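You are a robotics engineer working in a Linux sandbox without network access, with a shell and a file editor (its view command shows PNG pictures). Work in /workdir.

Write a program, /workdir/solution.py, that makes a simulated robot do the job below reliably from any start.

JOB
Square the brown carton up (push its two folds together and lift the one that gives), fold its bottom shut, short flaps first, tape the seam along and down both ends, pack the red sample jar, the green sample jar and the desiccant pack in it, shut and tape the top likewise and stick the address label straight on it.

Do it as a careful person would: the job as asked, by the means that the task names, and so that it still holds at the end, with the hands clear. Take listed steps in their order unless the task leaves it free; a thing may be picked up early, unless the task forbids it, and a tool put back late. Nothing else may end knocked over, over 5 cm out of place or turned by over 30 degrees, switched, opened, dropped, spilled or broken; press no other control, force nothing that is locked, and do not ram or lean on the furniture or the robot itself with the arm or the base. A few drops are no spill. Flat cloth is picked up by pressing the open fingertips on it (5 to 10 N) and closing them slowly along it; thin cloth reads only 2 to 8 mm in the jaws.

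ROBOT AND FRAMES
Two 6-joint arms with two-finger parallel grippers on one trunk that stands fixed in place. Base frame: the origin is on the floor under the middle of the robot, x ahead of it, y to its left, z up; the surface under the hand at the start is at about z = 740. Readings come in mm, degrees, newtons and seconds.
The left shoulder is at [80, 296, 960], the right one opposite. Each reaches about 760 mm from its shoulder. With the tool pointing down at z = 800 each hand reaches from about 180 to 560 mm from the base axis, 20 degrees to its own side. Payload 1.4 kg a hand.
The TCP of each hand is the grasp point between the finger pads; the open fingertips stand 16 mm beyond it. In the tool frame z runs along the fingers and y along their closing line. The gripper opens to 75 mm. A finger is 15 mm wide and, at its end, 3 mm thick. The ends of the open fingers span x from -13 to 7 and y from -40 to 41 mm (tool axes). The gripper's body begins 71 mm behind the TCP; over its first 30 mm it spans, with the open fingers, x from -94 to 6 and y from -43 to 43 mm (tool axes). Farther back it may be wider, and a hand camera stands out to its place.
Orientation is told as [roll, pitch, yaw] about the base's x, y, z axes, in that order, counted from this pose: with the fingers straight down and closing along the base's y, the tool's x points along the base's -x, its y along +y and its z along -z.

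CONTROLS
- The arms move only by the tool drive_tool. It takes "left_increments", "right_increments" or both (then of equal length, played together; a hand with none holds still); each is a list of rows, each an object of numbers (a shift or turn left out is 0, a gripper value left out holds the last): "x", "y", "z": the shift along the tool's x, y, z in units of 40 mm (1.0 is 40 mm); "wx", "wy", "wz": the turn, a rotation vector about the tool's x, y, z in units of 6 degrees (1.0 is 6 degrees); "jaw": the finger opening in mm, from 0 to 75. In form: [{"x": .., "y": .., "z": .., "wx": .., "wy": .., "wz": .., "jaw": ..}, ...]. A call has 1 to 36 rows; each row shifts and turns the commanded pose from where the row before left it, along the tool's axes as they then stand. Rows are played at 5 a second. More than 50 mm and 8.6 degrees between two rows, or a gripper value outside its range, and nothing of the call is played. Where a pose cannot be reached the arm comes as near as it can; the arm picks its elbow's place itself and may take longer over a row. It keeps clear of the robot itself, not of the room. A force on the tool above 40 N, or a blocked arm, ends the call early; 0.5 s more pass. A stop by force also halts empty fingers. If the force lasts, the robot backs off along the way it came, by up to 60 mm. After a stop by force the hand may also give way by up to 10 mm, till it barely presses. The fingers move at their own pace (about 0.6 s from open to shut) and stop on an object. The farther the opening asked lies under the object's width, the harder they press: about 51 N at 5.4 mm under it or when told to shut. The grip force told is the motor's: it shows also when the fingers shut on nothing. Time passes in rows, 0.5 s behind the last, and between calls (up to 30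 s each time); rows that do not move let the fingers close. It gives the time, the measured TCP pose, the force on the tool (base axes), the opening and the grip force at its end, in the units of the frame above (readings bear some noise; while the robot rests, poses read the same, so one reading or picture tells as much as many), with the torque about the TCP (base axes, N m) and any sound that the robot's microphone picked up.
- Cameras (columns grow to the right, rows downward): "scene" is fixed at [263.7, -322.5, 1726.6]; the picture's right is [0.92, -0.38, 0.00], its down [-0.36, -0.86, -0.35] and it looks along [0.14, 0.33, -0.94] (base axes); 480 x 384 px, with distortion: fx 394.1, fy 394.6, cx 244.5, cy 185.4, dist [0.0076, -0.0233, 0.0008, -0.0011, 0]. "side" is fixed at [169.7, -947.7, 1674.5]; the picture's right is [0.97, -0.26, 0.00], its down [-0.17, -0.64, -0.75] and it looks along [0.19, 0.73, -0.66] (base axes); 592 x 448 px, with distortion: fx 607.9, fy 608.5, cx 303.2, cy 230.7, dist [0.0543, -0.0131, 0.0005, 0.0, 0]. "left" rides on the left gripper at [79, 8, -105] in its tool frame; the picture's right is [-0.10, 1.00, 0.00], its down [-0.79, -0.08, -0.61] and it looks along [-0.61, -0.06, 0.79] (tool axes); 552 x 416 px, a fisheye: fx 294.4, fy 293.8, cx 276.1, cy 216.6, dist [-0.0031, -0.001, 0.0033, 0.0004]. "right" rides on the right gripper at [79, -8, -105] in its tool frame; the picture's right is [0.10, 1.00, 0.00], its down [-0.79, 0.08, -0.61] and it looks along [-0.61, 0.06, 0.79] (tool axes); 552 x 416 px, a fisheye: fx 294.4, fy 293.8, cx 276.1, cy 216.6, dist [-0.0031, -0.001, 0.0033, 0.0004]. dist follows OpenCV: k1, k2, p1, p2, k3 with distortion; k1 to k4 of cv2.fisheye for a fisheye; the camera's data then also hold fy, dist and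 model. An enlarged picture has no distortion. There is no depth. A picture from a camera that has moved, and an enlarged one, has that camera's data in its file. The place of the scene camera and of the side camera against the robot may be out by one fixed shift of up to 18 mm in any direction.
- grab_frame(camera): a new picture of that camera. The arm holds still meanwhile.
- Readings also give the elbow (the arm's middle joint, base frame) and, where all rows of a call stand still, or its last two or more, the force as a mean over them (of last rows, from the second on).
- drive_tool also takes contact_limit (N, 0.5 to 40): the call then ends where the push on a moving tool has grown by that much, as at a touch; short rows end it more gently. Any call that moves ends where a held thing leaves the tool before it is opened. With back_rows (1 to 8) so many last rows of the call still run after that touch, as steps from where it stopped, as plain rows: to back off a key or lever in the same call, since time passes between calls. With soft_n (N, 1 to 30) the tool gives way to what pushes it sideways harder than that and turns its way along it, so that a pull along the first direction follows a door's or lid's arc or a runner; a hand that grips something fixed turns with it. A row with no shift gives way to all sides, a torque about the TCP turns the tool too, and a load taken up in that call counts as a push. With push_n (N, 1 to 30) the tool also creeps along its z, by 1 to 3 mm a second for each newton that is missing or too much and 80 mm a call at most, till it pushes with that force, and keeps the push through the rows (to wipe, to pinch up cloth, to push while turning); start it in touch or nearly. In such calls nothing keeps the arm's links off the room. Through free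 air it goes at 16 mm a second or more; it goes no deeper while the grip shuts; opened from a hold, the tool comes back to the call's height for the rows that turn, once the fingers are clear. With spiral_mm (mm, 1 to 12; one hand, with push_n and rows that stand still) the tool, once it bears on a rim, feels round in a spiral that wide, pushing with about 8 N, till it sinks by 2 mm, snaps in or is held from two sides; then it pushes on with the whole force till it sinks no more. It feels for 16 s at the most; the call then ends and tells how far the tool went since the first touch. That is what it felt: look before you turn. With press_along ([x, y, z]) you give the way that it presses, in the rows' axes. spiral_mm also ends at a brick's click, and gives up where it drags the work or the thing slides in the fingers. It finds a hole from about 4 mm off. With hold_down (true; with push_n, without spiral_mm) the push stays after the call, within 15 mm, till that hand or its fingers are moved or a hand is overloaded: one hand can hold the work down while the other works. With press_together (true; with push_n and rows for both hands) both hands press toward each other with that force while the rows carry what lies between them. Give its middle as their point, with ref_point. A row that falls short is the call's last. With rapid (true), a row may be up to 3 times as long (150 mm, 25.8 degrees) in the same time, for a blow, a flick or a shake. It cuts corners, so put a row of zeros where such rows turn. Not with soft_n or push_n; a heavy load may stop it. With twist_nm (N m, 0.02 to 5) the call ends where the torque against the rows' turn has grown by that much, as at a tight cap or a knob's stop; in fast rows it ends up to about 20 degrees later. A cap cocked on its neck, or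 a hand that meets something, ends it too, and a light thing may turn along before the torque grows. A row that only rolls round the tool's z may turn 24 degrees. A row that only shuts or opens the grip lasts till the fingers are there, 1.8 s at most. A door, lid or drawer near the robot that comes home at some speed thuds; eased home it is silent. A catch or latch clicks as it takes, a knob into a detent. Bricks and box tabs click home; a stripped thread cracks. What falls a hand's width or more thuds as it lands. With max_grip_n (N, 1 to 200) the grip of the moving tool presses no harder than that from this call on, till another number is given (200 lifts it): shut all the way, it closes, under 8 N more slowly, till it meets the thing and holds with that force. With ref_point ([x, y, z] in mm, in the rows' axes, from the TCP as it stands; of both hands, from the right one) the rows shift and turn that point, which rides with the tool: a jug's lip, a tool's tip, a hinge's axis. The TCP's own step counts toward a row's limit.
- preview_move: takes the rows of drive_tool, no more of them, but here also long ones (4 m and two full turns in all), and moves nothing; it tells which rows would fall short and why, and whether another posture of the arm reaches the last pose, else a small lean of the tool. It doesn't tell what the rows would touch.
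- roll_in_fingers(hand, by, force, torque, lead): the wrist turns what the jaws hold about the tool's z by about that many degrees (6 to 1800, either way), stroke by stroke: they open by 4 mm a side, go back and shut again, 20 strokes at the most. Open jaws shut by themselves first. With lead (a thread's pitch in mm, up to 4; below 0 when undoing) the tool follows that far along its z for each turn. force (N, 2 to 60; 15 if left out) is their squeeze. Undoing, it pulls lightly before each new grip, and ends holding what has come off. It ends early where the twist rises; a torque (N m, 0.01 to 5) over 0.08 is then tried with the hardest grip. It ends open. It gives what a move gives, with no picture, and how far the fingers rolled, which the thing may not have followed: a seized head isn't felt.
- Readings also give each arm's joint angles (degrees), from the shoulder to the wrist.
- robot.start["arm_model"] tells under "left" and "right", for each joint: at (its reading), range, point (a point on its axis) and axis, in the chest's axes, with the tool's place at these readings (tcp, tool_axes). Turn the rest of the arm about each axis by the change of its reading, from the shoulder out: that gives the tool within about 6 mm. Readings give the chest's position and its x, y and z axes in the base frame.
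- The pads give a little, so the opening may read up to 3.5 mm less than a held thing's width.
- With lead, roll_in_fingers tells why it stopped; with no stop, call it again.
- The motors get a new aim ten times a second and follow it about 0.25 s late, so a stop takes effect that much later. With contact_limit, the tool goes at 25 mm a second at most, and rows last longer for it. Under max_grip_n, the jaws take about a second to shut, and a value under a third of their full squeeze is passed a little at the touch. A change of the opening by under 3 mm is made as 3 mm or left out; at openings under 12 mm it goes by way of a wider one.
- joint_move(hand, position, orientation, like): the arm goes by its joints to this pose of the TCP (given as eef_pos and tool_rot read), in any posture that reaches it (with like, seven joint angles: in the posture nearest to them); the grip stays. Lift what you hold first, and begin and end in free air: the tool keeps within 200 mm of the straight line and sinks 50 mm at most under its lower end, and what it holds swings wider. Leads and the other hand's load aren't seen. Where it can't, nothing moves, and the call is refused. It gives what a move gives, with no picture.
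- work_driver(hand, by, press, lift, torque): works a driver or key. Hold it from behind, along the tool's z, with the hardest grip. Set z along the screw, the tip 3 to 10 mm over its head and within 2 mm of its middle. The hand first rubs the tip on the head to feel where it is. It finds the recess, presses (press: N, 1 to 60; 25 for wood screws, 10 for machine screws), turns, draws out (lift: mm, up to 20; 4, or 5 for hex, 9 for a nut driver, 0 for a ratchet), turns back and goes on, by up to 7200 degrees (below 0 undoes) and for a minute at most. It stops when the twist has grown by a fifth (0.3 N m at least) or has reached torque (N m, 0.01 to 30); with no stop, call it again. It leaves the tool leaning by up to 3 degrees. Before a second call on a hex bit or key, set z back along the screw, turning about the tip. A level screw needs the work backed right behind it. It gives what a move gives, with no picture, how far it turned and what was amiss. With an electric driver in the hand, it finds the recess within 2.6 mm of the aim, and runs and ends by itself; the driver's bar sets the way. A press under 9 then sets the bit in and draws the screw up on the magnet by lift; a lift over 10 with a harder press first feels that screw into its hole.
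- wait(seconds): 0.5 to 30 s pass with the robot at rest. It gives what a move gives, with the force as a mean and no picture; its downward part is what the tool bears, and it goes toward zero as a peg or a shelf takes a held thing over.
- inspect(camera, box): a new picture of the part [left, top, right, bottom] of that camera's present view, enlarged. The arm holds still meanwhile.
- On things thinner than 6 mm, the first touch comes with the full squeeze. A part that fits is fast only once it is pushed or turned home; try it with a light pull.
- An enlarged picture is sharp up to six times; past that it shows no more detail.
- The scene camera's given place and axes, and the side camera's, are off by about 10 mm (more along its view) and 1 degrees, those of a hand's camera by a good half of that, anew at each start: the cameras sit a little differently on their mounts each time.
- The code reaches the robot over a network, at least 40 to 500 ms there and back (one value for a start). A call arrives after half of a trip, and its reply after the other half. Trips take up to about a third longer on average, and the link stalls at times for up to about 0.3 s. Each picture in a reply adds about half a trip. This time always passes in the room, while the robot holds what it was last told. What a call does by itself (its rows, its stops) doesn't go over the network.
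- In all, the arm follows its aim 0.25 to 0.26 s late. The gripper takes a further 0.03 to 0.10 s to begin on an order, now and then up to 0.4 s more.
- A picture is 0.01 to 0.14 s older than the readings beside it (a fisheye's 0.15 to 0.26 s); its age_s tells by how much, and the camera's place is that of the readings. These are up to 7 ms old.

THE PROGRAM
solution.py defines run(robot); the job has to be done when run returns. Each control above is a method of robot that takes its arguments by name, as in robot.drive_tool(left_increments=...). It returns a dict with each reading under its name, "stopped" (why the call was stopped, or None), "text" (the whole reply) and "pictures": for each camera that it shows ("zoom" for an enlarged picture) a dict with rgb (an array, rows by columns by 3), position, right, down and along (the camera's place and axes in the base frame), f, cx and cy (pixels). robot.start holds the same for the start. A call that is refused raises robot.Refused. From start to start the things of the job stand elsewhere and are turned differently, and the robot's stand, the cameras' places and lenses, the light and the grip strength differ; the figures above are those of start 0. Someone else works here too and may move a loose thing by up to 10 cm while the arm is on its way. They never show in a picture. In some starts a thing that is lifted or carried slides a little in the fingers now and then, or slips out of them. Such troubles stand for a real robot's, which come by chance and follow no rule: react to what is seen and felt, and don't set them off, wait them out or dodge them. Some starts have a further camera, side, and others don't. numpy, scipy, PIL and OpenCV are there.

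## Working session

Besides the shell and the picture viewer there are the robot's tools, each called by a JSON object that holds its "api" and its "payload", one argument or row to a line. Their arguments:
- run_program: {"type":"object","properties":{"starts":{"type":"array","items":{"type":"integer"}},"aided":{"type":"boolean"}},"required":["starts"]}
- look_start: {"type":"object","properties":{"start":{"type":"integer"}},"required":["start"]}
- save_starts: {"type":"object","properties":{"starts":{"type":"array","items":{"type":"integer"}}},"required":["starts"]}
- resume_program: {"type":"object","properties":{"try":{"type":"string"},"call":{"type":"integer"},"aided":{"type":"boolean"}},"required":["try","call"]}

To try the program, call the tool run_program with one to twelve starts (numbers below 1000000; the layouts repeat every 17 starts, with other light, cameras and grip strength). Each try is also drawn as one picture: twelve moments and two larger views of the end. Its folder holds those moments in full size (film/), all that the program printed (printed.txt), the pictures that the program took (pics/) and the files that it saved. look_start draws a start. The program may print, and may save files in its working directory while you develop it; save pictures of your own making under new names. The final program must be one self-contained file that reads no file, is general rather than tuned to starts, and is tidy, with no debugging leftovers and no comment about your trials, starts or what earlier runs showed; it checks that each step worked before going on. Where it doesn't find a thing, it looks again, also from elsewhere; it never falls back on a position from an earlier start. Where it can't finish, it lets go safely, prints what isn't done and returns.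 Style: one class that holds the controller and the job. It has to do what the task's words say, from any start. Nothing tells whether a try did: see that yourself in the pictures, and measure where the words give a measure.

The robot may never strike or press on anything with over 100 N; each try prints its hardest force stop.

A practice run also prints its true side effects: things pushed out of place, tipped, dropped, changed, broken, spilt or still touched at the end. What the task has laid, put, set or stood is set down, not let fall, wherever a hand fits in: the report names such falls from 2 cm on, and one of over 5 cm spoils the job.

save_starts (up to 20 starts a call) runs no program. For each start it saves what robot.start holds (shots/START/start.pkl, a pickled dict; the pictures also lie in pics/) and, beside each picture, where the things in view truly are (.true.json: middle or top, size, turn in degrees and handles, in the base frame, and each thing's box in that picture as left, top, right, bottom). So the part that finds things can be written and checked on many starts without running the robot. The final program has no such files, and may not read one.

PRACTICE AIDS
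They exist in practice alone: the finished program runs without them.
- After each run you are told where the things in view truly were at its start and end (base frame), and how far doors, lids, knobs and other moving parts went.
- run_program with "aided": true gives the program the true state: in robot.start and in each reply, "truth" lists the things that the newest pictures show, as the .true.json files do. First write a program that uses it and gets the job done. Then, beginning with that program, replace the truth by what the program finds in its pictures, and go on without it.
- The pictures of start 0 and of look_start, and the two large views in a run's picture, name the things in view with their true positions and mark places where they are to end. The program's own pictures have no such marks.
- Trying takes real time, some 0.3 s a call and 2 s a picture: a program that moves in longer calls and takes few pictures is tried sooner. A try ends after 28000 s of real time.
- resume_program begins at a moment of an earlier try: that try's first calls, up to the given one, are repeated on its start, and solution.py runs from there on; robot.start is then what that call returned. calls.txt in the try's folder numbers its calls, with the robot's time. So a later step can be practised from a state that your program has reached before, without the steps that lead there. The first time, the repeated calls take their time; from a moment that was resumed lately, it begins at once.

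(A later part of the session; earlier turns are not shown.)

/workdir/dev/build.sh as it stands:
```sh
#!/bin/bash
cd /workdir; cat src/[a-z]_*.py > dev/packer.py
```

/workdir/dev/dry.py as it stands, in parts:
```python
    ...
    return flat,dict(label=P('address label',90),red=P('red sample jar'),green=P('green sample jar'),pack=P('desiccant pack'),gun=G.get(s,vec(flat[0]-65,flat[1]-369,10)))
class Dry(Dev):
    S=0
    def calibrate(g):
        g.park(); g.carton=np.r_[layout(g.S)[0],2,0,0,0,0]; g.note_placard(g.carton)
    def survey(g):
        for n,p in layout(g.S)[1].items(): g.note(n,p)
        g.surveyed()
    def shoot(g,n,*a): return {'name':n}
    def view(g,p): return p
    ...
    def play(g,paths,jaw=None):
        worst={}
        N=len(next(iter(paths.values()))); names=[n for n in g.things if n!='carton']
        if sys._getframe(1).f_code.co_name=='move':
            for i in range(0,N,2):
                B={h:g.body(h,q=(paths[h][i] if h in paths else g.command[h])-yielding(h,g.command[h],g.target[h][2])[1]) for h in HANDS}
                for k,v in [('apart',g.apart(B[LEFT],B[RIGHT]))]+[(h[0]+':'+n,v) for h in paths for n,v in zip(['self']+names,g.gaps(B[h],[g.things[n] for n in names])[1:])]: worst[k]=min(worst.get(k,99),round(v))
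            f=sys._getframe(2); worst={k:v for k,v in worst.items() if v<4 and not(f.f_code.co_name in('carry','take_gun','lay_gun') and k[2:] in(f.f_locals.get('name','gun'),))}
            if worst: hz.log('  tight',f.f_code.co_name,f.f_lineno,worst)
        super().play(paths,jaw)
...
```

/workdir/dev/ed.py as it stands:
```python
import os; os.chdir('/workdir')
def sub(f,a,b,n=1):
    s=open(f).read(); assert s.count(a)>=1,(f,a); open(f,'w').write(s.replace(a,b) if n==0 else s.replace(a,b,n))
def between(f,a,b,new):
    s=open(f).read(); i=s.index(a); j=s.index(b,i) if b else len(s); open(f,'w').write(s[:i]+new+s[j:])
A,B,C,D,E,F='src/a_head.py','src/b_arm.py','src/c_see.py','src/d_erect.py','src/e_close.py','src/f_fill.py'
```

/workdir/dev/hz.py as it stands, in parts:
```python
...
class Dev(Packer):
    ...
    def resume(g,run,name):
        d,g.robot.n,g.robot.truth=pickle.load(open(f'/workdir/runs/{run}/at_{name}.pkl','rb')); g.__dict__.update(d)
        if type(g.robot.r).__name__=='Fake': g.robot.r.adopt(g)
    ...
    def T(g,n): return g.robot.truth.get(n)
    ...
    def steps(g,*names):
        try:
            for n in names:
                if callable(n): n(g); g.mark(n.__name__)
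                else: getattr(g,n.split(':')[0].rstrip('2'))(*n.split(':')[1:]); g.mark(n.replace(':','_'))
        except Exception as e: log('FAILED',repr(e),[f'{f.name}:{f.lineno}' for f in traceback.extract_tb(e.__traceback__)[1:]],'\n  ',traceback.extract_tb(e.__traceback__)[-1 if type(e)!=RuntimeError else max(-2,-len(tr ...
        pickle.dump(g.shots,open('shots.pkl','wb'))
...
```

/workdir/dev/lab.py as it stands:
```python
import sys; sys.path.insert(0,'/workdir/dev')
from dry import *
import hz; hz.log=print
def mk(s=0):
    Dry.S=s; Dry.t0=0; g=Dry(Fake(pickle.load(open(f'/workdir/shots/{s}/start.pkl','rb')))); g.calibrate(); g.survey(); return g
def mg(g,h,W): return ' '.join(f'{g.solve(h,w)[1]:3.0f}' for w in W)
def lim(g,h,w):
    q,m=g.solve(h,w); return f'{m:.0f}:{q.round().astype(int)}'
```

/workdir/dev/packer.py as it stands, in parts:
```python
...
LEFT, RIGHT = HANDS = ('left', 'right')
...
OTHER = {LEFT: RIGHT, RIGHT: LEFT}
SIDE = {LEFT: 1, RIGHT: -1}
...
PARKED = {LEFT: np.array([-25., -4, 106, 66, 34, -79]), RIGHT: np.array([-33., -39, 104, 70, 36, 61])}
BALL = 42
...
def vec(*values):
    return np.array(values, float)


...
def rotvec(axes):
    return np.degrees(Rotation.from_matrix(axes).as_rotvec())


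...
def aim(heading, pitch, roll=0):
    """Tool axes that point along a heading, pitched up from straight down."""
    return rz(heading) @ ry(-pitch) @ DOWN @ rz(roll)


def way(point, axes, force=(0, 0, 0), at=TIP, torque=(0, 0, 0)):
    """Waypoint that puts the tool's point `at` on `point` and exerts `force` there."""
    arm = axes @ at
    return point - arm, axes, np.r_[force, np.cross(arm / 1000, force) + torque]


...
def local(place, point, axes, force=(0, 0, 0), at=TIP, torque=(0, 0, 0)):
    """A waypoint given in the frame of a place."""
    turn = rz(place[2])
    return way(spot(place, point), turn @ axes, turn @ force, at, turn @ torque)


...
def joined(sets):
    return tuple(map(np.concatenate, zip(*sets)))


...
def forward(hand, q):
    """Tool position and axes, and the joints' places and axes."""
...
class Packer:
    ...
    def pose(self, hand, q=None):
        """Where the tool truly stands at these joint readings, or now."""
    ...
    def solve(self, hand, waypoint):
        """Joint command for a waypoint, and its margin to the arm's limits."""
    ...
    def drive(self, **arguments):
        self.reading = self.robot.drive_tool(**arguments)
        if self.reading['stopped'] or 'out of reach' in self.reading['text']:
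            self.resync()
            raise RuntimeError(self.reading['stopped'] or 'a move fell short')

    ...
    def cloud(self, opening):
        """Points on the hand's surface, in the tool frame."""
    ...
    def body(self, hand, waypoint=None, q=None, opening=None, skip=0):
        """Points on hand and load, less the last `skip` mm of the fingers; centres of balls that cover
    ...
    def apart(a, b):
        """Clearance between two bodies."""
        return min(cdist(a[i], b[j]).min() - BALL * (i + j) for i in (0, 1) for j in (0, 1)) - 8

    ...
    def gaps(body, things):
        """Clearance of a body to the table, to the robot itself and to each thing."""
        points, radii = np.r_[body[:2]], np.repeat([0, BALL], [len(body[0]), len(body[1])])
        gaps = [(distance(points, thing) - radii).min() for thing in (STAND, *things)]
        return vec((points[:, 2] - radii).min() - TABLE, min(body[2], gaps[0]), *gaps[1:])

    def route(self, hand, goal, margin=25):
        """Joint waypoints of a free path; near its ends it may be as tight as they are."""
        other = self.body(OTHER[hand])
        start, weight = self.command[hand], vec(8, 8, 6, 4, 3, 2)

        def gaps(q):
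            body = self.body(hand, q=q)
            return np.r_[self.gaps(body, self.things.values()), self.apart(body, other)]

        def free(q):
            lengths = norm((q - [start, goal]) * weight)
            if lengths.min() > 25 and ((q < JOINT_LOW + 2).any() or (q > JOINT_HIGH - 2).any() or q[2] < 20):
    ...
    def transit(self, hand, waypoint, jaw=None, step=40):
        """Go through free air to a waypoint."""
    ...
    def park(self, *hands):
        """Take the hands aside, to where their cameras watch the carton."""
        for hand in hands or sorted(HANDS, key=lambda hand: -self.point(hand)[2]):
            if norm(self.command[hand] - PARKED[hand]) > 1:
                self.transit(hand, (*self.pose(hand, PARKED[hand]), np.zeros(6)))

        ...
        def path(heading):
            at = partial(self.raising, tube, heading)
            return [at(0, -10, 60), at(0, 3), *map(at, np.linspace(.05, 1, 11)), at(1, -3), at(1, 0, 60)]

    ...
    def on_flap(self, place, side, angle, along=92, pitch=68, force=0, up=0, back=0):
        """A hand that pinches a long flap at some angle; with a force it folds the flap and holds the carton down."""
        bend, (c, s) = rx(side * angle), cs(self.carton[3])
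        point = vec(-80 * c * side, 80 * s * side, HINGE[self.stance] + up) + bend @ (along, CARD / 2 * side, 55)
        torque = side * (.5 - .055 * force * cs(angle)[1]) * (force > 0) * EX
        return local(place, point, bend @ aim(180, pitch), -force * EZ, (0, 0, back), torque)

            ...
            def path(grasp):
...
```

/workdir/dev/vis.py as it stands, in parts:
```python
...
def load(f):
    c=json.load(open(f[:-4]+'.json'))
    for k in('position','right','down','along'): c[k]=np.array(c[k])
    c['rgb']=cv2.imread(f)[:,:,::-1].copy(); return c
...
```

View /tmp/m.png

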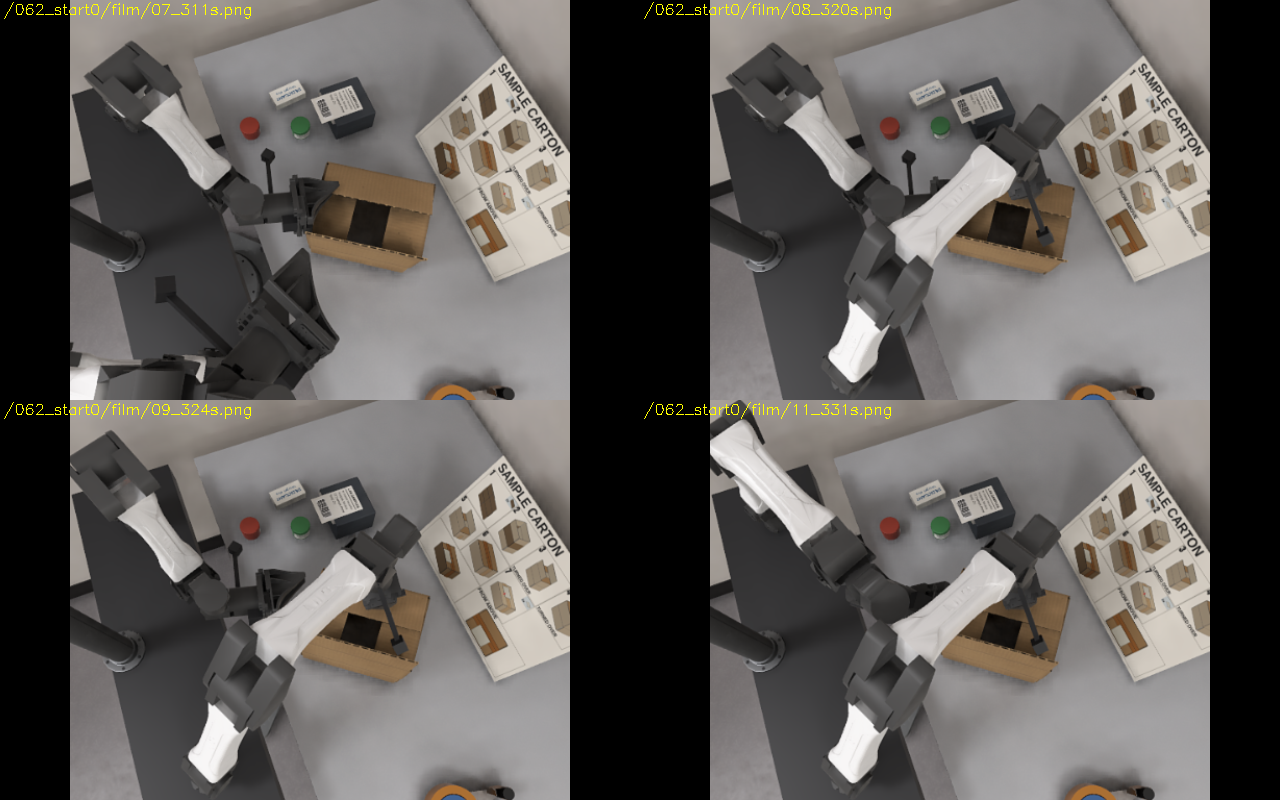

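```bash
cd /workdir; cat > /tmp/t.py <<'E'
from lab import *
g=mk(0); d,_,_=pickle.load(open('/workdir/runs/062_start0/at_failed.pkl','rb')); g.__dict__.update(d)
goal=vec(*g.home,145); hinge=HINGE[g.stance]
def keeper(angle, off=4, force=0):
    point = vec(-45, -80, hinge) + rx(-angle) @ (0, -off, 55)
    return local(goal, point, rz(20 - goal[2]) @ ry(-22) @ rz(60) @ DOWN, rx(6 - angle) @ EY * force)
qr=g.solve(RIGHT,keeper(90,force=11))[0]; print(qr, forward(RIGHT,qr)[2])
for al,up in((175,20),(130,10),(92,0)):
    w=g.on_flap(goal,1,-2,al,50,up=up); q=g.solve(LEFT,w)[0]
    a,b=g.body(LEFT,q=q),g.body(RIGHT,q=qr); print(q,g.apart(a,b),g.gaps(a,[]),[cdist(a[i],b[j]).min().round() for i in(0,1) for j in(0,1)]); print(forward(LEFT,q)[2][2:5].round())
print(g.reading['text'][:900])
E
cd dev; python3 /tmp/t.py 2>&1 | tail -40 || true; PYTHONPATH=/workdir/dev python3 /tmp/t.py
```

```text
Traceback (most recent call last):
  File "/tmp/t.py", line 1, in <module>
    from lab import *
ModuleNotFoundError: No module named 'lab'Traceback (most recent call last):
  File "/tmp/t.py", line 1, in <module>
    from lab import *
  File "/workdir/dev/lab.py", line 2, in <module>
    from dry import *
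  File "/workdir/dev/dry.py", line 3, in <module>
    import hz,packer
  File "/workdir/dev/hz.py", line 4, in <module>
    from packer import *
  File "/workdir/dev/packer.py", line 12, in <module>
    import cv2
ModuleNotFoundError: No module named 'cv2'
```

```bash
cd /workdir; echo $PYTHONPATH; sed -i '1i import sys; sys.path.insert(0,"/workdir/dev")' /tmp/t.py; python3 /tmp/t.py
```

```text
[ 24.4  32.1  81.9  53.6  87.6 -51.5] [[  60.  -300.   960. ]
 [  78.2 -291.7  960. ]
 [ 206.1 -233.8 1183.6]
 [ 432.2 -131.3 1138.8]
 [ 446.6 -124.8 1066.5]
 [ 446.6 -124.8 1066.5]]
[ 68.4   9.2  99.8  27.3 113.6  19.8] 32.73185120148864 [178.  58.] [np.float64(117.0), np.float64(83.0), np.float64(254.0), np.float64(185.0)]
[[  83.  242. 1221.]
 [ 175.    8. 1197.]
 [ 194.  -39. 1144.]]
[ 64.8  17.4  92.3  25.4 111.1  16.9] 18.077916226932416 [178.  58.] [np.float64(74.0), np.float64(68.0), np.float64(211.0), np.float64(148.0)]
[[ 102.  211. 1212.]
 [ 209.  -16. 1186.]
 [ 231.  -64. 1134.]]
[ 62.2  24.7  84.5  24.9 109.3  14.9] 6.166503296425844 [178.  58.] [np.float64(41.0), np.float64(56.0), np.float64(175.0), np.float64(119.0)]
[[ 121.  185. 1200.]
 [ 238.  -38. 1176.]
 [ 263.  -85. 1124.]]
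time_s: 330.3
left_eef_pos: [309.5, -116.7, 988.6]
left_tool_rot: [3.4, -48.3, -40.2]
left_ft_force: [-1.3, 3.7, -0.2]
left_torque: [0.06, 0.03, 0.04]
left_grip_width: 49.7
left_gripper_force: 0.0
left_joint angles: [64.8, 17.3, 0.0, 92.7, 25.4, 111.4, 17.3]
left_elbow: [102.0, 211.1, 1212.0]
left hand out of reach, approached as far as the arm can: row 4 (row 4: the arm would meet the other arm; short by 8.0 mm and 0.0 degrees)
right_eef_pos: [489.2, -136.1, 941.3]
right_tool_rot: [-16.2, -12.9, 78.7]
right_ft_force: [0.3, 2.0, 13.5]
right_torque: [-0.19, 0.06, -0.02]
right_grip_width: 0.0
right_gripper_force: 39.4
right_joint angles: [25.1, 28.8, 0.0, 78.4, 52.2, 89.6, -51.7]
right_elbow: [193.1, -238.0, 1190.9]
left joints allow a turn about the tool's z of: [0.0, -100.0]
chest position: [-0.2, 0.1, 960.1]
chest axes: [[1.0, 0.0, 0.0003], [0.0, 1.0, -0.0001], [-0.0003, 0.0001, 1.0]]
```

```bash
cd /workdir; cat runs/045_start0/solution.py | head -50; cat > solution.py <<'E'
import sys,re; sys.path.insert(0,'/workdir/dev')
from hz import *
def run(robot):
    g=Dev(robot); g.park(); rnd=np.random.default_rng(1); out=[]
    def ap(ql,qr): return g.apart(g.body(LEFT,q=ql,opening=g.jaw[LEFT]),g.body(RIGHT,q=qr,opening=g.jaw[RIGHT]))
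    def rows(h,path):
        P=[forward(h,q)[:2] for q in (g.command[h],*path)]
        return [dict(zip(('x','y','z','wx','wy','wz'),np.r_[(b[0]-a[0])@a[1]/40,rotvec(a[1].T@b[1])/6].tolist())) for a,b in zip(P,P[1:])]
    def pick(h):
        while 1:
            w=way(vec(rnd.uniform(320,560),-130+SIDE[h]*rnd.uniform(-90,130),rnd.uniform(850,1000)),aim(rnd.uniform(-180,180),rnd.uniform(0,70),rnd.uniform(-180,180)))
            q,m=g.solve(h,w)
            if m>6 and min(g.gaps(g.body(h,q=q),[]))>30: return q
    g.drive(left_increments=[{'jaw':20.}]*3,right_increments=[{'jaw':20.}]*3); g.jaw={LEFT:20,RIGHT:20}
    while len(out)<260:
        Q={h:pick(h) for h in HANDS}
        if ap(Q[LEFT],Q[RIGHT])>10: continue
        at=lambda h,f:PARKED[h]+(Q[h]-PARKED[h])*f
        fs=np.linspace(0,1,41); A=[ap(at(LEFT,f),at(RIGHT,f)) for f in fs]
        k0=next(k for k,a in enumerate(A) if a<75); k1=next((k for k,a in enumerate(A) if a<-12),40)
        if k0<2: continue
        F=np.r_[np.linspace(0,fs[k0-1],9)[1:],np.linspace(fs[k0-1],fs[k1],29)[1:]]
        try: t=robot.preview_move(**{h+'_increments':rows(h,[at(h,f) for f in F]) for h in HANDS})['text']
        except robot.Refused as e: t='REF '+str(e)
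        out.append((np.array([at(LEFT,f) for f in F]),np.array([at(RIGHT,f) for f in F]),t))
    pickle.dump(out,open('pairs.pkl','wb'))
E
```

```text
cat: runs/045_start0/solution.py: No such file or directory
```

{"api": "run_program", "payload": {
  "starts": [0],
  "aided": true
}}

```text
start 0: the program ran to its end; ended at 59 s after 263 calls; force stops 0; side effects: none; picture: runs/063_start0/film.png
truly, at the start (base frame, mm): brown carton middle [412.0, -70.0, 742.0], turned -90.0 degrees; red sample jar middle [300.0, 237.0, 760.0], turned 121.0 degrees; brown carton inside top [367.0, -70.0, 823.0], turned -90.0 degrees; green sample jar middle [424.0, 189.0, 760.0], turned -6.0 degrees; desiccant pack middle [430.0, 304.0, 752.0], turned -174.0 degrees; address label middle [527.0, 190.0, 815.0], turned -90.0 degrees; brown carton left bottom flap middle [325.0, -35.0, 748.0], turned to 0.0 degrees (shut 90.0, open 0.0); brown carton front bottom flap middle [321.0, -70.0, 742.0], turned to 0.0 degrees (shut 90.0, open 0.0); brown carton left wall middle [412.0, -35.0, 748.0], turned to 2.0 degrees (shut 90.0, open 0.0); brown carton back bottom flap middle [321.0, -230.0, 751.0], turned to 0.0 degrees (shut 90.0, open 0.0); brown carton right bottom flap middle [324.0, -265.0, 745.0], turned to -0.0 degrees (shut 90.0, open 0.0); brown carton back wall middle [412.0, -230.0, 751.0], turned to 178.0 degrees (shut 90.0, open 0.0); brown carton left top flap middle [499.0, -35.0, 748.0], turned to 0.0 degrees (shut 90.0, open 0.0); brown carton front top flap middle [503.0, -70.0, 742.0], turned to 0.0 degrees (shut 90.0, open 0.0); brown carton right wall middle [412.0, -265.0, 745.0], turned to 2.0 degrees (shut 90.0, open 0.0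); brown carton back top flap middle [503.0, -230.0, 751.0], turned to 0.0 degrees (shut 90.0, open 0.0)
truly, at the end (base frame, mm): brown carton middle [412.0, -70.0, 742.0], turned -90.0 degrees; red sample jar middle [300.0, 237.0, 760.0], turned 121.0 degrees; brown carton inside top [367.0, -70.0, 823.0], turned -90.0 degrees; green sample jar middle [424.0, 189.0, 760.0], turned -6.0 degrees; desiccant pack middle [430.0, 304.0, 752.0], turned -174.0 degrees; address label middle [527.0, 190.0, 815.0], turned -90.0 degrees; label feeder middle [553.0, 190.0, 777.0], turned -90.0 degrees; brown carton back bottom flap middle [321.0, -230.0, 751.0], turned to 0.0 degrees (shut 90.0, open 0.0)
truly, parts that move: brown carton left bottom flap turns from 90 (shut) to 0 (open) degrees: 0 at the start, 0 to 0 on the way, 0 at the end; brown carton front bottom flap turns from 90 (shut) to 0 (open) degrees: 0 at the start, 0 to 0 on the way, 0 at the end; brown carton left wall turns from 90 (shut) to 0 (open) degrees: 2 at the start, 2 to 2 on the way, 2 at the end; brown carton back bottom flap turns from 90 (shut) to 0 (open) degrees: 0 at the start, 0 to 0 on the way, 0 at the end; brown carton right bottom flap turns from 90 (shut) to 0 (open) degrees: -0 at the start, -0 to -0 on the way, -0 at the end; brown carton back wall turns from 90 (shut) to 0 (open) degrees: 178 at the start, 178 to 178 on the way, 178 at the end; brown carton left top flap turns from 90 (shut) to 0 (open) degrees: 0 at the start, 0 to 0 on the way, 0 at the end; brown carton front top flap turns from 90 (shut) to 0 (open) degrees: 0 at the start, 0 to 0 on the way, 0 at the end
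```

```bash
cd /workdir; cat > /tmp/t.py <<'E'
import sys,re,collections; sys.path.insert(0,"/workdir/dev")
from lab import *
g=mk(0); D=pickle.load(open('/workdir/runs/063_start0/pairs.pkl','rb'))
print(D[0][2][:500]); print(D[1][2][:300])
C=collections.Counter(); R=[]
for QL,QR,t in D:
    m=[(int(a),b) for a,b in re.findall(r'row (\d+): ([^;)]*)',t)]
    if not m: C['none']+=1; R.append((QL[-1],QR[-1],None,None)); continue
    k,w=min(m); C[w]+=1
    if 'other arm' in w and k>9: R.append((QL[k-2],QR[k-2],QL[k-1],QR[k-1]))
print(C,len(R)); pickle.dump(R,open('/workdir/dev/pairs.pkl','wb'))
rows=[]
for a,b,c,d in R:
    if c is None: c,d=a,b; 
    A,B=g.body(LEFT,q=c,opening=20),g.body(RIGHT,q=d,opening=20); x=[cdist(A[i],B[j]).min() for i in(0,1) for j in(0,1)]
    rows.append((x[0],min(x[1:3]),x[3],c is a))
rows=np.array(rows); T=rows[rows[:,3]==0]; ap=np.min(T[:,:3]-(8,50,92),1); print(np.percentile(ap,[0,10,50,90,97,100]))
for k in range(3):
    s=np.argmin(T[:,:3]-(20,70,105),1)==k; print(k,s.sum(),np.percentile(T[s,k],[0,10,50,90,100]) if s.any() else '')
print(rows[rows[:,3]==1][:,:3].min(0))
E
python3 /tmp/t.py
```

```text
every row is in reach
every row is in reach
Counter({'none': 223, 'the arm would meet the other arm': 37}) 260
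[-22.4 -10.5  -3.1  14.8  29.1  38.9]
0 15 [ 3.5  3.8  5.7 13.  14.7]
1 19 [27.6 35.5 48.  59.8 70.8]
2 3 [113.8 115.6 122.5 129.3 130.9]
[ 0.7 15.7 62.9]
```

```bash
cd /workdir; cat > /tmp/t.py <<'E'
import sys,re,collections; sys.path.insert(0,"/workdir/dev")
from lab import *
from scipy.optimize import minimize
D=pickle.load(open('/workdir/runs/063_start0/pairs.pkl','rb'))
S=[]
for QL,QR,t in D:
    m=[(int(a),b) for a,b in re.findall(r'row (\d+): ([^;)]*)',t)]
    if not m: S+=[(QL[k],QR[k],1) for k in(24,28,32,35)]
    else:
        k=min(m)[0]; S+=[(QL[k-2],QR[k-2],1),(QL[k-1],QR[k-1],-1)]
S.append((vec(64.8,17.3,92.7,25.4,111.4,17.3)+vec(-.8,2,-2,0,0,0),vec(24.4,32.1,81.9,53.6,87.6,-51.5),-1))
def segs(h,q):
    p,R,P,_=forward(h,q); f=np.linspace(0,1,15)[:,None]; L=lambda a,b:a+(b-a)*f
    return np.array([L(P[1],P[2]),L(P[2],P[3]),L(P[3],P[4]),L(P[4],P[4]+R[:,2]*60),L(P[4]+R[:,2]*60,P[4]+R[:,2]*110),L(P[4]+R[:,2]*110,p),L(p+R@(0,0,-110),p+R@(79,0,-105))])
X=[];Y=[]
for a,b,y in S:
    A,B=segs(LEFT,a),segs(RIGHT,b); X.append(cdist(A.reshape(-1,3),B.reshape(-1,3)).reshape(7,15,7,15).min((1,3))); Y.append(y)
X,Y=np.array(X),np.array(Y); X=np.minimum(X,X.transpose(0,2,1))
print('least distance with no trip'); print(X[Y>0].min(0).round())
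def d(r): return (X-r[:,None]-r[None]).min((1,2))
def cost(r): v=d(r)*Y; return (np.maximum(-v,0)**1.5*np.where(Y<0,4,1)).sum()
r=minimize(cost,vec(40,40,40,40,40,10,0),method='Powell').x; print(r,cost(r)); print(np.sort(d(r)[Y<0]).round()); print(np.sort(d(r)[Y>0])[:20].round()); print(d(r)[-1],X[-1].round())
E
python3 /tmp/t.py
```

```text
least distance with no trip
[[339. 116. 116. 132. 165. 165. 150.]
 [116.  64.  61.  63.  79.  68.  58.]
 [116.  61.  62.  62.  65.  48.  35.]
 [132.  63.  62.  33.  21.  23.  22.]
 [165.  79.  65.  21.   3.   5.   1.]
 [165.  68.  48.  23.   5.   3.   2.]
 [150.  58.  35.  22.   1.   2.   2.]]
[116.3  43.8  25.   46.   18.7   3.2   7.1] 22034.948301702374
[-48. -25. -21. -19. -16. -13.  -6.   0.   2.   6.   7.   8.   9.  10.  10.  11.  14.  14.  15.  15.  16.  17.  17.  18.  23.  24.  24.  28.  28.  30.  30.  30.  32.  33.  38.  40.  43.  47.]
[-59. -55. -44. -38. -34. -30. -30. -29. -28. -28. -27. -27. -26. -25. -25. -25. -25. -24. -24. -23.]
14.45218702005225 [[449. 212. 177. 177. 182. 199. 202.]
 [212. 189. 141. 121. 119. 120. 164.]
 [177. 141. 203. 166. 139. 139. 200.]
 [177. 121. 166. 174. 140. 139. 201.]
 [182. 119. 139. 140. 157. 140. 155.]
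 [199. 120. 139. 139. 140. 150. 134.]
 [202. 164. 200. 201. 155. 134. 220.]]
```

```bash
cd /workdir; cat > /tmp/t2.py <<'E'
exec(open('/tmp/t.py').read().split("X=[];Y=[]")[0])
g=mk(0); n=0
def dd(a,b):
    A,B=segs(LEFT,a),segs(RIGHT,b); X=cdist(A.reshape(-1,3),B.reshape(-1,3)).reshape(7,15,7,15).min((1,3))[:6,:6]; return int(X.min()),tuple(map(int,np.unravel_index(X.argmin(),X.shape)))
for QL,QR,t in D:
    m=[(int(a),b) for a,b in re.findall(r'row (\d+): ([^;)]*)',t)]
    if m:
        k=min(m)[0]-1; n+=1
        if n<3: print(t[:700])
        print(t[:5],k,len(m),'now',dd(QL[k],QR[k]),'Lk/Rpark',dd(QL[k],PARKED[RIGHT]),'Lpark/Rk',dd(PARKED[LEFT],QR[k]))
E
python3 /tmp/t2.py
```

```text
left hand would fall short: row 33 (row 33: the arm would meet the other arm; short by 4.0 mm and 0.0 degrees; another posture of the arm reaches the last pose)
left  32 1 now (81, (4, 4)) Lk/Rpark (258, (2, 5)) Lpark/Rk (475, (5, 2))
left hand would fall short: row 36 (row 36: the arm would meet the other arm; short by 3.0 mm and 1.0 degrees; another posture of the arm reaches the last pose)
left  35 1 now (73, (4, 3)) Lk/Rpark (219, (5, 5)) Lpark/Rk (473, (5, 2))
left  31 1 now (53, (4, 4)) Lk/Rpark (281, (2, 5)) Lpark/Rk (460, (5, 4))
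left  28 2 now (84, (5, 5)) Lk/Rpark (213, (1, 5)) Lpark/Rk (505, (5, 2))
left  24 1 now (102, (5, 5)) Lk/Rpark (317, (2, 5)) Lpark/Rk (430, (5, 2))
left  28 1 now (125, (3, 2)) Lk/Rpark (211, (2, 5)) Lpark/Rk (511, (5, 3))
left  22 2 now (87, (5, 4)) Lk/Rpark (292, (2, 5)) Lpark/Rk (376, (5, 4))
left  30 1 now (90, (5, 5)) Lk/Rpark (263, (1, 5)) Lpark/Rk (451, (5, 5))
left  20 1 now (124, (5, 5)) Lk/Rpark (293, (2, 5)) Lpark/Rk (438, (5, 5))
left  28 1 now (33, (4, 5)) Lk/Rpark (256, (2, 5)) Lpark/Rk (395, (5, 4))
left  32 1 now (64, (1, 5)) Lk/Rpark (254, (1, 5)) Lpark/Rk (463, (5, 4))
left  24 1 now (111, (1, 0)) Lk/Rpark (168, (1, 5)) Lpark/Rk (461, (5, 2))
right 26 1 now (64, (5, 5)) Lk/Rpark (334, (4, 5)) Lpark/Rk (383, (5, 2))
right 29 1 now (109, (4, 2)) Lk/Rpark (274, (1, 5)) Lpark/Rk (461, (5, 2))
right 34 1 now (100, (4, 4)) Lk/Rpark (289, (2, 5)) Lpark/Rk (421, (5, 2))
left  34 1 now (115, (4, 4)) Lk/Rpark (255, (1, 5)) Lpark/Rk (502, (5, 4))
left  32 1 now (55, (4, 5)) Lk/Rpark (194, (2, 5)) Lpark/Rk (477, (5, 5))
left  28 1 now (40, (4, 4)) Lk/Rpark (284, (1, 5)) Lpark/Rk (380, (5, 3))
left  24 1 now (126, (4, 3)) Lk/Rpark (287, (2, 5)) Lpark/Rk (448, (5, 2))
left  23 1 now (138, (2, 2)) Lk/Rpark (290, (1, 5)) Lpark/Rk (446, (5, 2))
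left  35 1 now (75, (5, 4)) Lk/Rpark (138, (2, 5)) Lpark/Rk (533, (5, 3))
left  19 1 now (122, (2, 2)) Lk/Rpark (230, (1, 5)) Lpark/Rk (483, (5, 2))
left  27 1 now (93, (5, 4)) Lk/Rpark (290, (1, 5)) Lpark/Rk (450, (5, 2))
left  33 1 now (62, (4, 5)) Lk/Rpark (217, (1, 5)) Lpark/Rk (484, (5, 5))
left  24 1 now (121, (4, 4)) Lk/Rpark (268, (1, 5)) Lpark/Rk (488, (5, 2))
left  35 1 now (34, (5, 5)) Lk/Rpark (337, (2, 5)) Lpark/Rk (426, (5, 5))
left  25 1 now (127, (2, 2)) Lk/Rpark (272, (2, 5)) Lpark/Rk (440, (5, 2))
left  25 1 now (81, (3, 5)) Lk/Rpark (188, (1, 5)) Lpark/Rk (496, (5, 5))
right 23 1 now (115, (4, 3)) Lk/Rpark (260, (2, 5)) Lpark/Rk (458, (5, 2))
right 29 1 now (94, (5, 5)) Lk/Rpark (332, (1, 5)) Lpark/Rk (420, (5, 2))
left  30 1 now (79, (4, 4)) Lk/Rpark (278, (2, 5)) Lpark/Rk (426, (5, 4))
left  28 1 now (53, (5, 5)) Lk/Rpark (353, (5, 5)) Lpark/Rk (357, (5, 3))
left  34 1 now (91, (5, 4)) Lk/Rpark (285, (1, 5)) Lpark/Rk (380, (5, 4))
left  33 1 now (4, (5, 5)) Lk/Rpark (215, (5, 5)) Lpark/Rk (470, (5, 4))
left  24 1 now (119, (2, 3)) Lk/Rpark (308, (2, 5)) Lpark/Rk (427, (5, 4))
left  32 1 now (59, (5, 4)) Lk/Rpark (253, (4, 5)) Lpark/Rk (484, (5, 3))
left  17 1 now (129, (1, 2)) Lk/Rpark (293, (2, 5)) Lpark/Rk (401, (5, 2))
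```

```bash
cd /workdir; cat > /tmp/t2.py <<'E'
exec(open('/tmp/t.py').read().split("X=[];Y=[]")[0])
print(collections.Counter(t[:60] for _,_,t in D if 'other arm' not in t).most_common(8))
E
python3 /tmp/t2.py
```

```text
[('every row is in reach', 223)]
```

```bash
cd /workdir; cat > /tmp/t2.py <<'E'
exec(open('/tmp/t.py').read().split("X=[];Y=[]")[0])
def dd(a,b):
    A,B=segs(LEFT,a),segs(RIGHT,b); X=cdist(A.reshape(-1,3),B.reshape(-1,3)).reshape(7,15,7,15).min((1,3))[:5,:5]; return int(X.min())
T=[];N=[]
for QL,QR,t in D:
    m=[(int(a),b) for a,b in re.findall(r'row (\d+): ([^;)]*)',t)]
    v=[dd(QL[k],QR[k]) for k in range(7,36,2)]
    (T if m else N).append((min(v),dd(QL[min(m)[0]-1],QR[min(m)[0]-1]) if m else 0))
print(np.sort(np.array(N)[:,0])); print(sorted(T))
E
python3 /tmp/t2.py
```

```text
[  2  17  22  26  29  36  38  39  42  45  45  47  48  48  49  52  52  53  54  54  55  55  56  57  58  59  60  60  61  61  61  62  63  63  63  65  65  65  65  65  66  66  66  67  67  67  68  68  68  69  70  70  70  70
  72  72  72  72  73  73  73  73  74  75  75  76  76  77  77  77  78  78  78  79  79  79  79  79  80  80  81  81  81  82  82  82  83  83  83  84  84  84  85  85  85  87  87  87  87  87  87  87  88  89  89  90  90  91
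  91  91  92  92  93  93  94  94  95  95  96  96  96  96  97  97  97  98  98  99  99 100 100 101 101 102 102 102 102 103 104 104 105 107 107 107 108 109 109 110 110 111 111 112 112 112 112 113 114 114 115 116 117 117
 117 117 118 118 119 119 119 119 120 120 122 122 122 122 123 124 125 126 126 126 128 128 129 130 130 131 134 134 137 142 144 144 145 146 146 147 148 148 149 149 150 150 152 152 152 153 154 154 154 154 156 159 181 181
 182 183 186 187 197 201 236]
[(12, 40), (25, 37), (29, 53), (41, 48), (49, 79), (53, 64), (54, 70), (54, 111), (55, 121), (58, 119), (64, 115), (65, 94), (67, 129), (69, 127), (70, 81), (70, 88), (71, 122), (73, 73), (73, 78), (75, 111), (78, 94), (80, 111), (80, 138), (82, 109), (82, 126), (88, 89), (93, 122), (97, 100), (97, 125), (98, 98), (98, 111), (101, 101), (101, 172), (108, 120), (111, 133), (113, 115), (143, 161)]
```

```bash
cd /workdir; python3 - <<'E'
s=open('solution.py').read()
a=s.index("    while len(out)<260")
s=s[:a]+'''    for n in range(14):
        QR=pick(RIGHT); g.transit(RIGHT,(*g.pose(RIGHT,QR),np.zeros(6))); QR=g.command[RIGHT].copy(); got=0
        for _ in range(3000):
            Q=pick(LEFT)
            if ap(Q,QR)>0: continue
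            at=lambda f:PARKED[LEFT]+(Q-PARKED[LEFT])*f
            fs=np.linspace(0,1,41); A=[ap(at(f),QR) for f in fs]
            k0=next(k for k,a in enumerate(A) if a<65); k1=next((k for k,a in enumerate(A) if a<-20),40)
            if k0<2: continue
            F=np.r_[np.linspace(0,fs[k0-1],9)[1:],np.linspace(fs[k0-1],fs[k1],29)[1:]]
            t=robot.preview_move(left_increments=rows(LEFT,[at(f) for f in F]))['text']
            out.append((np.array([at(f) for f in F]),np.array([QR]*36),t)); got+=1
            if got==18: break
    pickle.dump(out,open('pairs.pkl','wb'))
'''
open('solution.py','w').write(s)
E
```

```text
(no output)
```

{"api": "run_program", "payload": {
  "starts": [0],
  "aided": true
}}

```text
start 0: the program ran to its end; ended at 112 s after 258 calls; force stops 0; side effects: none; picture: runs/064_start0/film.png
truly, at the start (base frame, mm): brown carton middle [412.0, -70.0, 742.0], turned -90.0 degrees; red sample jar middle [300.0, 237.0, 760.0], turned 121.0 degrees; brown carton inside top [367.0, -70.0, 823.0], turned -90.0 degrees; green sample jar middle [424.0, 189.0, 760.0], turned -6.0 degrees; desiccant pack middle [430.0, 304.0, 752.0], turned -174.0 degrees; address label middle [527.0, 190.0, 815.0], turned -90.0 degrees; brown carton left bottom flap middle [325.0, -35.0, 748.0], turned to 0.0 degrees (shut 90.0, open 0.0); brown carton front bottom flap middle [321.0, -70.0, 742.0], turned to 0.0 degrees (shut 90.0, open 0.0); brown carton left wall middle [412.0, -35.0, 748.0], turned to 2.0 degrees (shut 90.0, open 0.0); brown carton back bottom flap middle [321.0, -230.0, 751.0], turned to 0.0 degrees (shut 90.0, open 0.0); brown carton right bottom flap middle [324.0, -265.0, 745.0], turned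 to -0.0 degrees (shut 90.0, open 0.0); brown carton back wall middle [412.0, -230.0, 751.0], turned to 178.0 degrees (shut 90.0, open 0.0); brown carton left top flap middle [499.0, -35.0, 748.0], turned to 0.0 degrees (shut 90.0, open 0.0); brown carton front top flap middle [503.0, -70.0, 742.0], turned to 0.0 degrees (shut 90.0, open 0.0); brown carton right wall middle [412.0, -265.0, 745.0], turned to 2.0 degrees (shut 90.0, open 0.0); brown carton back top flap middle [503.0, -230.0, 751.0], turned to 0.0 degrees (shut 90.0, open 0.0)
truly, at the end (base frame, mm): brown carton middle [412.0, -70.0, 742.0], turned -90.0 degrees; red sample jar middle [300.0, 237.0, 760.0], turned 121.0 degrees; brown carton inside top [367.0, -70.0, 823.0], turned -90.0 degrees; green sample jar middle [424.0, 189.0, 760.0], turned -6.0 degrees; desiccant pack middle [430.0, 304.0, 752.0], turned -174.0 degrees; address label middle [527.0, 190.0, 815.0], turned -90.0 degrees; brown carton back wall middle [412.0, -230.0, 751.0], turned to 178.0 degrees (shut 90.0, open 0.0); brown carton right wall middle [412.0, -265.0, 745.0], turned to 2.0 degrees (shut 90.0, open 0.0); brown carton back bottom flap middle [321.0, -230.0, 751.0], turned to 0.0 degrees (shut 90.0, open 0.0); brown carton back top flap middle [503.0, -230.0, 751.0], turned to 0.0 degrees (shut 90.0, open 0.0); brown carton right bottom flap middle [324.0, -265.0, 745.0], turned to -0.0 degrees (shut 90.0, open 0.0); brown carton right top flap middle [499.0, -265.0, 745.0], turned to -0.0 degrees (shut 90.0, open 0.0); brown carton front bottom flap middle [321.0, -70.0, 742.0], turned to 0.0 degrees (shut 90.0, open 0.0); brown carton left wall middle [412.0, -35.0, 748.0], turned to 2.0 degrees (shut 90.0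, open 0.0); brown carton front top flap middle [503.0, -70.0, 742.0], turned to 0.0 degrees (shut 90.0, open 0.0); brown carton left bottom flap middle [325.0, -35.0, 748.0], turned to 0.0 degrees (shut 90.0, open 0.0)
truly, parts that move: brown carton left bottom flap turns from 90 (shut) to 0 (open) degrees: 0 at the start, 0 to 0 on the way, 0 at the end; brown carton front bottom flap turns from 90 (shut) to 0 (open) degrees: 0 at the start, 0 to 0 on the way, 0 at the end; brown carton left wall turns from 90 (shut) to 0 (open) degrees: 2 at the start, 2 to 2 on the way, 2 at the end; brown carton back bottom flap turns from 90 (shut) to 0 (open) degrees: 0 at the start, 0 to 0 on the way, 0 at the end; brown carton right bottom flap turns from 90 (shut) to 0 (open) degrees: -0 at the start, -0 to -0 on the way, -0 at the end; brown carton back wall turns from 90 (shut) to 0 (open) degrees: 178 at the start, 178 to 178 on the way, 178 at the end; brown carton left top flap turns from 90 (shut) to 0 (open) degrees: 0 at the start, 0 to 0 on the way, 0 at the end; brown carton front top flap turns from 90 (shut) to 0 (open) degrees: 0 at the start, 0 to 0 on the way, 0 at the end
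```

```bash
cd /workdir; sed -i 's/063_start0/064_start0/' /tmp/t.py; python3 /tmp/t2.py | cut -c1-1200; python3 /tmp/t.py
```

```text
[ 30  34  35  37  42  45  51  56  56  60  66  69  70  71  71  71  73  73  73  73  75  75  76  76  77  77  79  80  82  82  84  84  86  86  86  89  90  90  91  91  93  93  93  93  95  97  97  98 100 100 103 103 103 103
 103 104 104 104 106 108 108 109 109 110 110 111 112 112 113 116 117 117 118 118 120 120 121 121 121 123 123 125 127 130 131 132 134 135 136 137 140 144 145 146 147 147 149 149 151 153 153 154 159 159 160 163 164 166
 166 170 170 170 172 175 177 182 183 210]
[(11, 17), (19, 71), (20, 112), (26, 75), (27, 27), (30, 31), (32, 55), (36, 54), (37, 52), (38, 42), (38, 55), (42, 42), (42, 46), (42, 76), (44, 114), (45, 87), (48, 108), (49, 59), (50, 70), (50, 107), (52, 57), (52, 75), (53, 64), (54, 62), (54, 72), (55, 71), (56, 99), (56, 123), (57, 62), (57, 80), (57, 124), (57, 127), (58, 60), (59, 70), (60, 69), (60, 130), (62, 66), (63, 70), (64, 68), (64, 95), (64, 119), (65, 127), (66, 77), (67, 86), (67, 87), (67, 111), (67, 124), (68, 116), (68, 132), (69, 78), (69, 110), (69, 126), (70, 75), (70, 83), (70, 143), (71, 82), (71, 111), (73, 145), (73, 156), (74, 74), (74, 85), (75, 75), (75, 81), (75, 101), (75, 115), (76, 80), (76, 91), (77, 77), (77, 111), (77, 117), (77, 122), (77, 132), (78, 80), (78, 110), (79, 83), (81, 85), (81, 88), (82, 142), (83, 85), (83, 116), (84, 103), (84, 143), (85, 126), (86, 86), (86, 91), (86, 124), (87, 90), (87, 97), (87, 112), (88, 88), (89, 89), (89, 91), (89, 92), (90, 90), (90, 93), (93, 101), (94, 96), (95, 95), (97, 116), (98, 118), (99, 102), (102, 110), (102, 120), (102, 127), (106, 109), (108, 155), (110, 113), (113, 115), (114, 129), (115, 117), (117, 125), (117, 147), (118, 124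), (119, 1
least distance with no trip
[[368. 128. 122. 122. 148. 176. 141.]
 [128. 126. 110. 102. 102.  97.  91.]
 [122. 110. 108.  88.  70.  50.  48.]
 [122. 102.  88.  71.  41.  34.  19.]
 [148. 102.  70.  41.  25.   7.  10.]
 [176.  97.  50.  34.   7.   2.   6.]
 [141.  91.  48.  19.  10.   6.  16.]]
[61.7 81.4 65.3 14.7 21.3 -0.8 -7.5] 8517.136251488384
[-32. -32. -32. -30. -29. -29. -27. -26. -25. -25. -25. -24. -23. -23. -23. -21. -21. -21. -20. -20. -19. -19. -18. -18. -18. -18. -17. -17. -16. -16. -16. -15. -15. -15. -15. -15. -13. -13. -13. -13. -13. -12. -12.
 -11. -11. -11. -11. -11. -11. -10. -10. -10. -10. -10. -10.  -9.  -9.  -9.  -9.  -8.  -8.  -8.  -8.  -8.  -8.  -8.  -7.  -7.  -7.  -6.  -6.  -6.  -6.  -6.  -5.  -5.  -5.  -5.  -5.  -5.  -4.  -4.  -4.  -3.  -3.  -2.
  -2.  -1.  -1.  -0.  -0.   0.   0.   0.   1.   1.   1.   1.   1.   2.   2.   2.   2.   3.   3.   3.   4.   4.   4.   5.   5.   6.   9.  11.  14.  15.  15.  18.  19.  20.  23.  25.  26.  28.]
[-37. -29. -28. -28. -27. -25. -24. -24. -22. -22. -21. -21. -21. -19. -19. -19. -18. -18. -18. -17.]
-5.454621512013858 [[449. 212. 177. 177. 182. 199. 202.]
 [212. 189. 141. 121. 119. 120. 164.]
 [177. 141. 203. 166. 139. 139. 200.]
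 [177. 121. 166. 174. 140. 139. 201.]
 [182. 119. 139. 140. 157. 140. 155.]
 [199. 120. 139. 139. 140. 150. 134.]
 [202. 164. 200. 201. 155. 134. 220.]]
```

```bash
cd /workdir; cat > /tmp/t3.py <<'E'
exec(open('/tmp/t.py').read().split("def segs")[0])
g=mk(0); cl=g.cloud(20); cam=cl[:,0]>10; 
def parts(h,q):
    p,R,P,_=forward(h,q); f=np.linspace(0,1,15)[:,None]; L=lambda a,b:a+(b-a)*f
    knee=P[2]+(rz(-SIDE[h]*q[0])@ry(q[1]+q[2]))@(-60,0,0)
    return [L(P[1],P[2]),L(P[2],P[3])[:6],L(P[2],P[3])[5:],L(P[3],P[4]),p+cl[~cam&(cl[:,2]<-110)]@R.T,p+cl[~cam&(cl[:,2]>-110)]@R.T,p+cl[cam]@R.T]
X=np.array([[[cdist(u,v).min() for v in B] for u in A] for A,B in((parts(LEFT,a),parts(RIGHT,b)) for a,b,y in S)]); Y=np.array([s[2] for s in S]); X=np.minimum(X,X.transpose(0,2,1))
print(X[Y>0].min(0).round())
def d(r): return (X-r[:,None]-r[None]).min((1,2))
def cost(r): v=d(r)*Y; return (np.maximum(-v,0)**1.5*np.where(Y<0,4,1)).sum()
r=minimize(cost,vec(60,60,60,50,5,5,5),method='Nelder-Mead',options=dict(maxiter=4000)).x; print(r,cost(r)); print(np.sort(d(r)[Y<0]).round()[::6]); print(np.sort(d(r)[Y>0])[:20].round()); print(d(r)[-1])
E
python3 /tmp/t3.py
```

```text
[[368. 281. 128. 122.  94. 102. 108.]
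 [281. 291. 133. 128. 101.  81. 117.]
 [128. 133. 126. 110.  72.  35.  60.]
 [122. 128. 110. 108.  66.  25.  20.]
 [ 94. 101.  72.  66.  25.   2.   5.]
 [102.  81.  35.  25.   2.   0.   1.]
 [108. 117.  60.  20.   5.   1.   3.]]
[52.1 59.2 76.5 18.7  7.3  1.7  3. ] 8920.555531471004
[-47. -34. -21. -17. -14. -11.  -8.  -6.  -4.  -3.  -3.  -2.  -1.  -0.   0.   2.   2.   3.   5.  10.  21.]
[-43. -37. -36. -34. -34. -32. -32. -32. -27. -25. -22. -21. -20. -19. -18. -18. -17. -17. -17. -15.]
-17.37776389855582
```

```bash
cd /workdir; python3 - <<'E'
import sys; sys.path.insert(0,'dev')
from ed import *
sub(B,'''        """Clearance between two bodies."""
        return min(cdist(a[i], b[j]).min() - BALL * (i + j) for i in (0, 1) for j in (0, 1)) - 8''','''        """Clearance between two bodies, with the margins that the robot itself insists on."""
        return min(cdist(a[i], b[j]).min() - 59 * (i + j) for i in (0, 1) for j in (0, 1)) - 14''')
sub(B,"""        other = self.body(OTHER[hand])
        start,""","""        other = joined(self.body(OTHER[hand], q=q)[:2] for q in (None, self.command[OTHER[hand]]))
        start,""")
sub('dev/dry.py',"for k,v in [('apart',g.apart(B[LEFT],B[RIGHT]))]","for k,v in [('apart',min(g.apart(B[LEFT],B[RIGHT]),g.apart(*(g.body(h,q=paths[h][i] if h in paths else g.command[h]) for h in HANDS)))-16)]")
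E
bash dev/build.sh; cat > solution.py <<'E'
import sys; sys.path.insert(0,'/workdir/dev')
from hz import *
def run(robot):
    g=Dev(robot); g.resume('061_start0','142'); g.loud=2
    g.steps('fold_long',lambda g:setattr(g,'loud',0),'tape','turn_over','pack:red','pack:green','pack:pack','fold_short2','fold_long2','tape2')
E
python3 dev/dry.py 0
```

```text
-- start 0
  tight fold_long 1300 {'apart': -3}
  tight fold_long 1302 {'apart': -22}
  tight fold_long 1303 {'apart': -16}
  tight fold_long 1321 {'apart': -28}
  tight fold_long 1323 {'apart': -30}
  tight fold_long 1325 {'apart': -17}
  tight tape 1413 {'apart': -9}
  tight tape 1417 {'apart': -23}
  tight tape 1418 {'apart': -24}
  tight tape 1423 {'apart': -18}
  tight tape 1425 {'apart': -22}
  tight tape 1426 {'apart': -22}
 carry red right 45 [295. 235.  60.] [ 514.  -171.3  -35. ]
 carry green left 40 [419. 185.   0.] [321.   0. -30.]
 carry green right 10 [321.   0.  60.] [ 467.3 -138.6  -35. ]
 carry pack left 10 [425. 301.   6.] [301.  40.  60.]
 carry pack right 30 [301.  40.  60.] [455. -68.  90.]
  tight fold_short 1275 {'apart': -2}
  tight fold_long 1300 {'apart': -1}
  tight fold_long 1302 {'apart': -19}
  tight fold_long 1303 {'apart': -12}
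  tight fold_long 1306 {'l:feeder': -2}
  tight fold_long 1315 {'l:self': -1}
  tight fold_long 1321 {'apart': -32}
  tight fold_long 1323 {'apart': -34}
  tight fold_long 1325 {'apart': -20}
  tight tape 1413 {'apart': -14}
  tight tape 1417 {'apart': -22}
  tight tape 1418 {'apart': -31}
  tight tape 1423 {'apart': -23}
  tight tape 1425 {'apart': -26}
  tight tape 1426 {'apart': -24}
== tape2 call 325 t=590 cpu=11
```

```bash
cd /workdir; python3 - <<'E'
import sys; sys.path.insert(0,'dev')
from ed import *
between('dev/dry.py',"                for k,v in [('apart'","+[(h[0]+':'+n","""                C=[g.body(h,q=paths[h][i] if h in paths else g.command[h]) for h in HANDS]
                for k,v in [(n,min(cdist(a[u],b[w]).min() for a,b in(B.values(),C))-59*(u+w)-14-AP) for n,u,w in(('hh',0,0),('Lh-Ra',0,1),('La-Rh',1,0),('aa',1,1))]""")
sub('dev/dry.py',"class Dry(Dev):","AP=int(os.environ.get('AP',12))\nclass Dry(Dev):")
sub('dev/dry.py',"worst={k:v for k,v in worst.items() if v<4","worst={k:v+AP*(':' not in k) for k,v in worst.items() if v<4")
E
python3 dev/dry.py 0 | grep tight
```

```text
  tight fold_long 1300 {'hh': 13}
  tight fold_long 1302 {'hh': -6}
  tight fold_long 1303 {'hh': 0}
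  tight fold_long 1321 {'Lh-Ra': -12, 'aa': -2}
  tight fold_long 1323 {'hh': -7, 'Lh-Ra': -14, 'aa': -12}
  tight fold_long 1325 {'hh': -1}
  tight tape 1413 {'hh': 7}
  tight tape 1417 {'hh': -7}
  tight tape 1418 {'hh': 10, 'La-Rh': -8}
  tight tape 1423 {'hh': -2, 'La-Rh': 10}
  tight tape 1425 {'hh': -1, 'La-Rh': -6}
  tight tape 1426 {'La-Rh': -6}
  tight fold_short 1275 {'hh': 14}
  tight fold_long 1300 {'hh': 15}
  tight fold_long 1302 {'hh': -3}
  tight fold_long 1303 {'hh': 4}
  tight fold_long 1306 {'l:feeder': -2}
  tight fold_long 1315 {'l:self': -1}
  tight fold_long 1321 {'Lh-Ra': -16, 'aa': 10}
  tight fold_long 1323 {'hh': -4, 'Lh-Ra': -18, 'aa': 3}
  tight fold_long 1325 {'hh': -4}
  tight tape 1413 {'hh': 2}
  tight tape 1417 {'hh': -6, 'La-Rh': 15}
  tight tape 1418 {'hh': 1, 'La-Rh': -15}
  tight tape 1423 {'hh': -7, 'La-Rh': 5}
  tight tape 1425 {'hh': -10, 'La-Rh': -9}
  tight tape 1426 {'La-Rh': -8}
```

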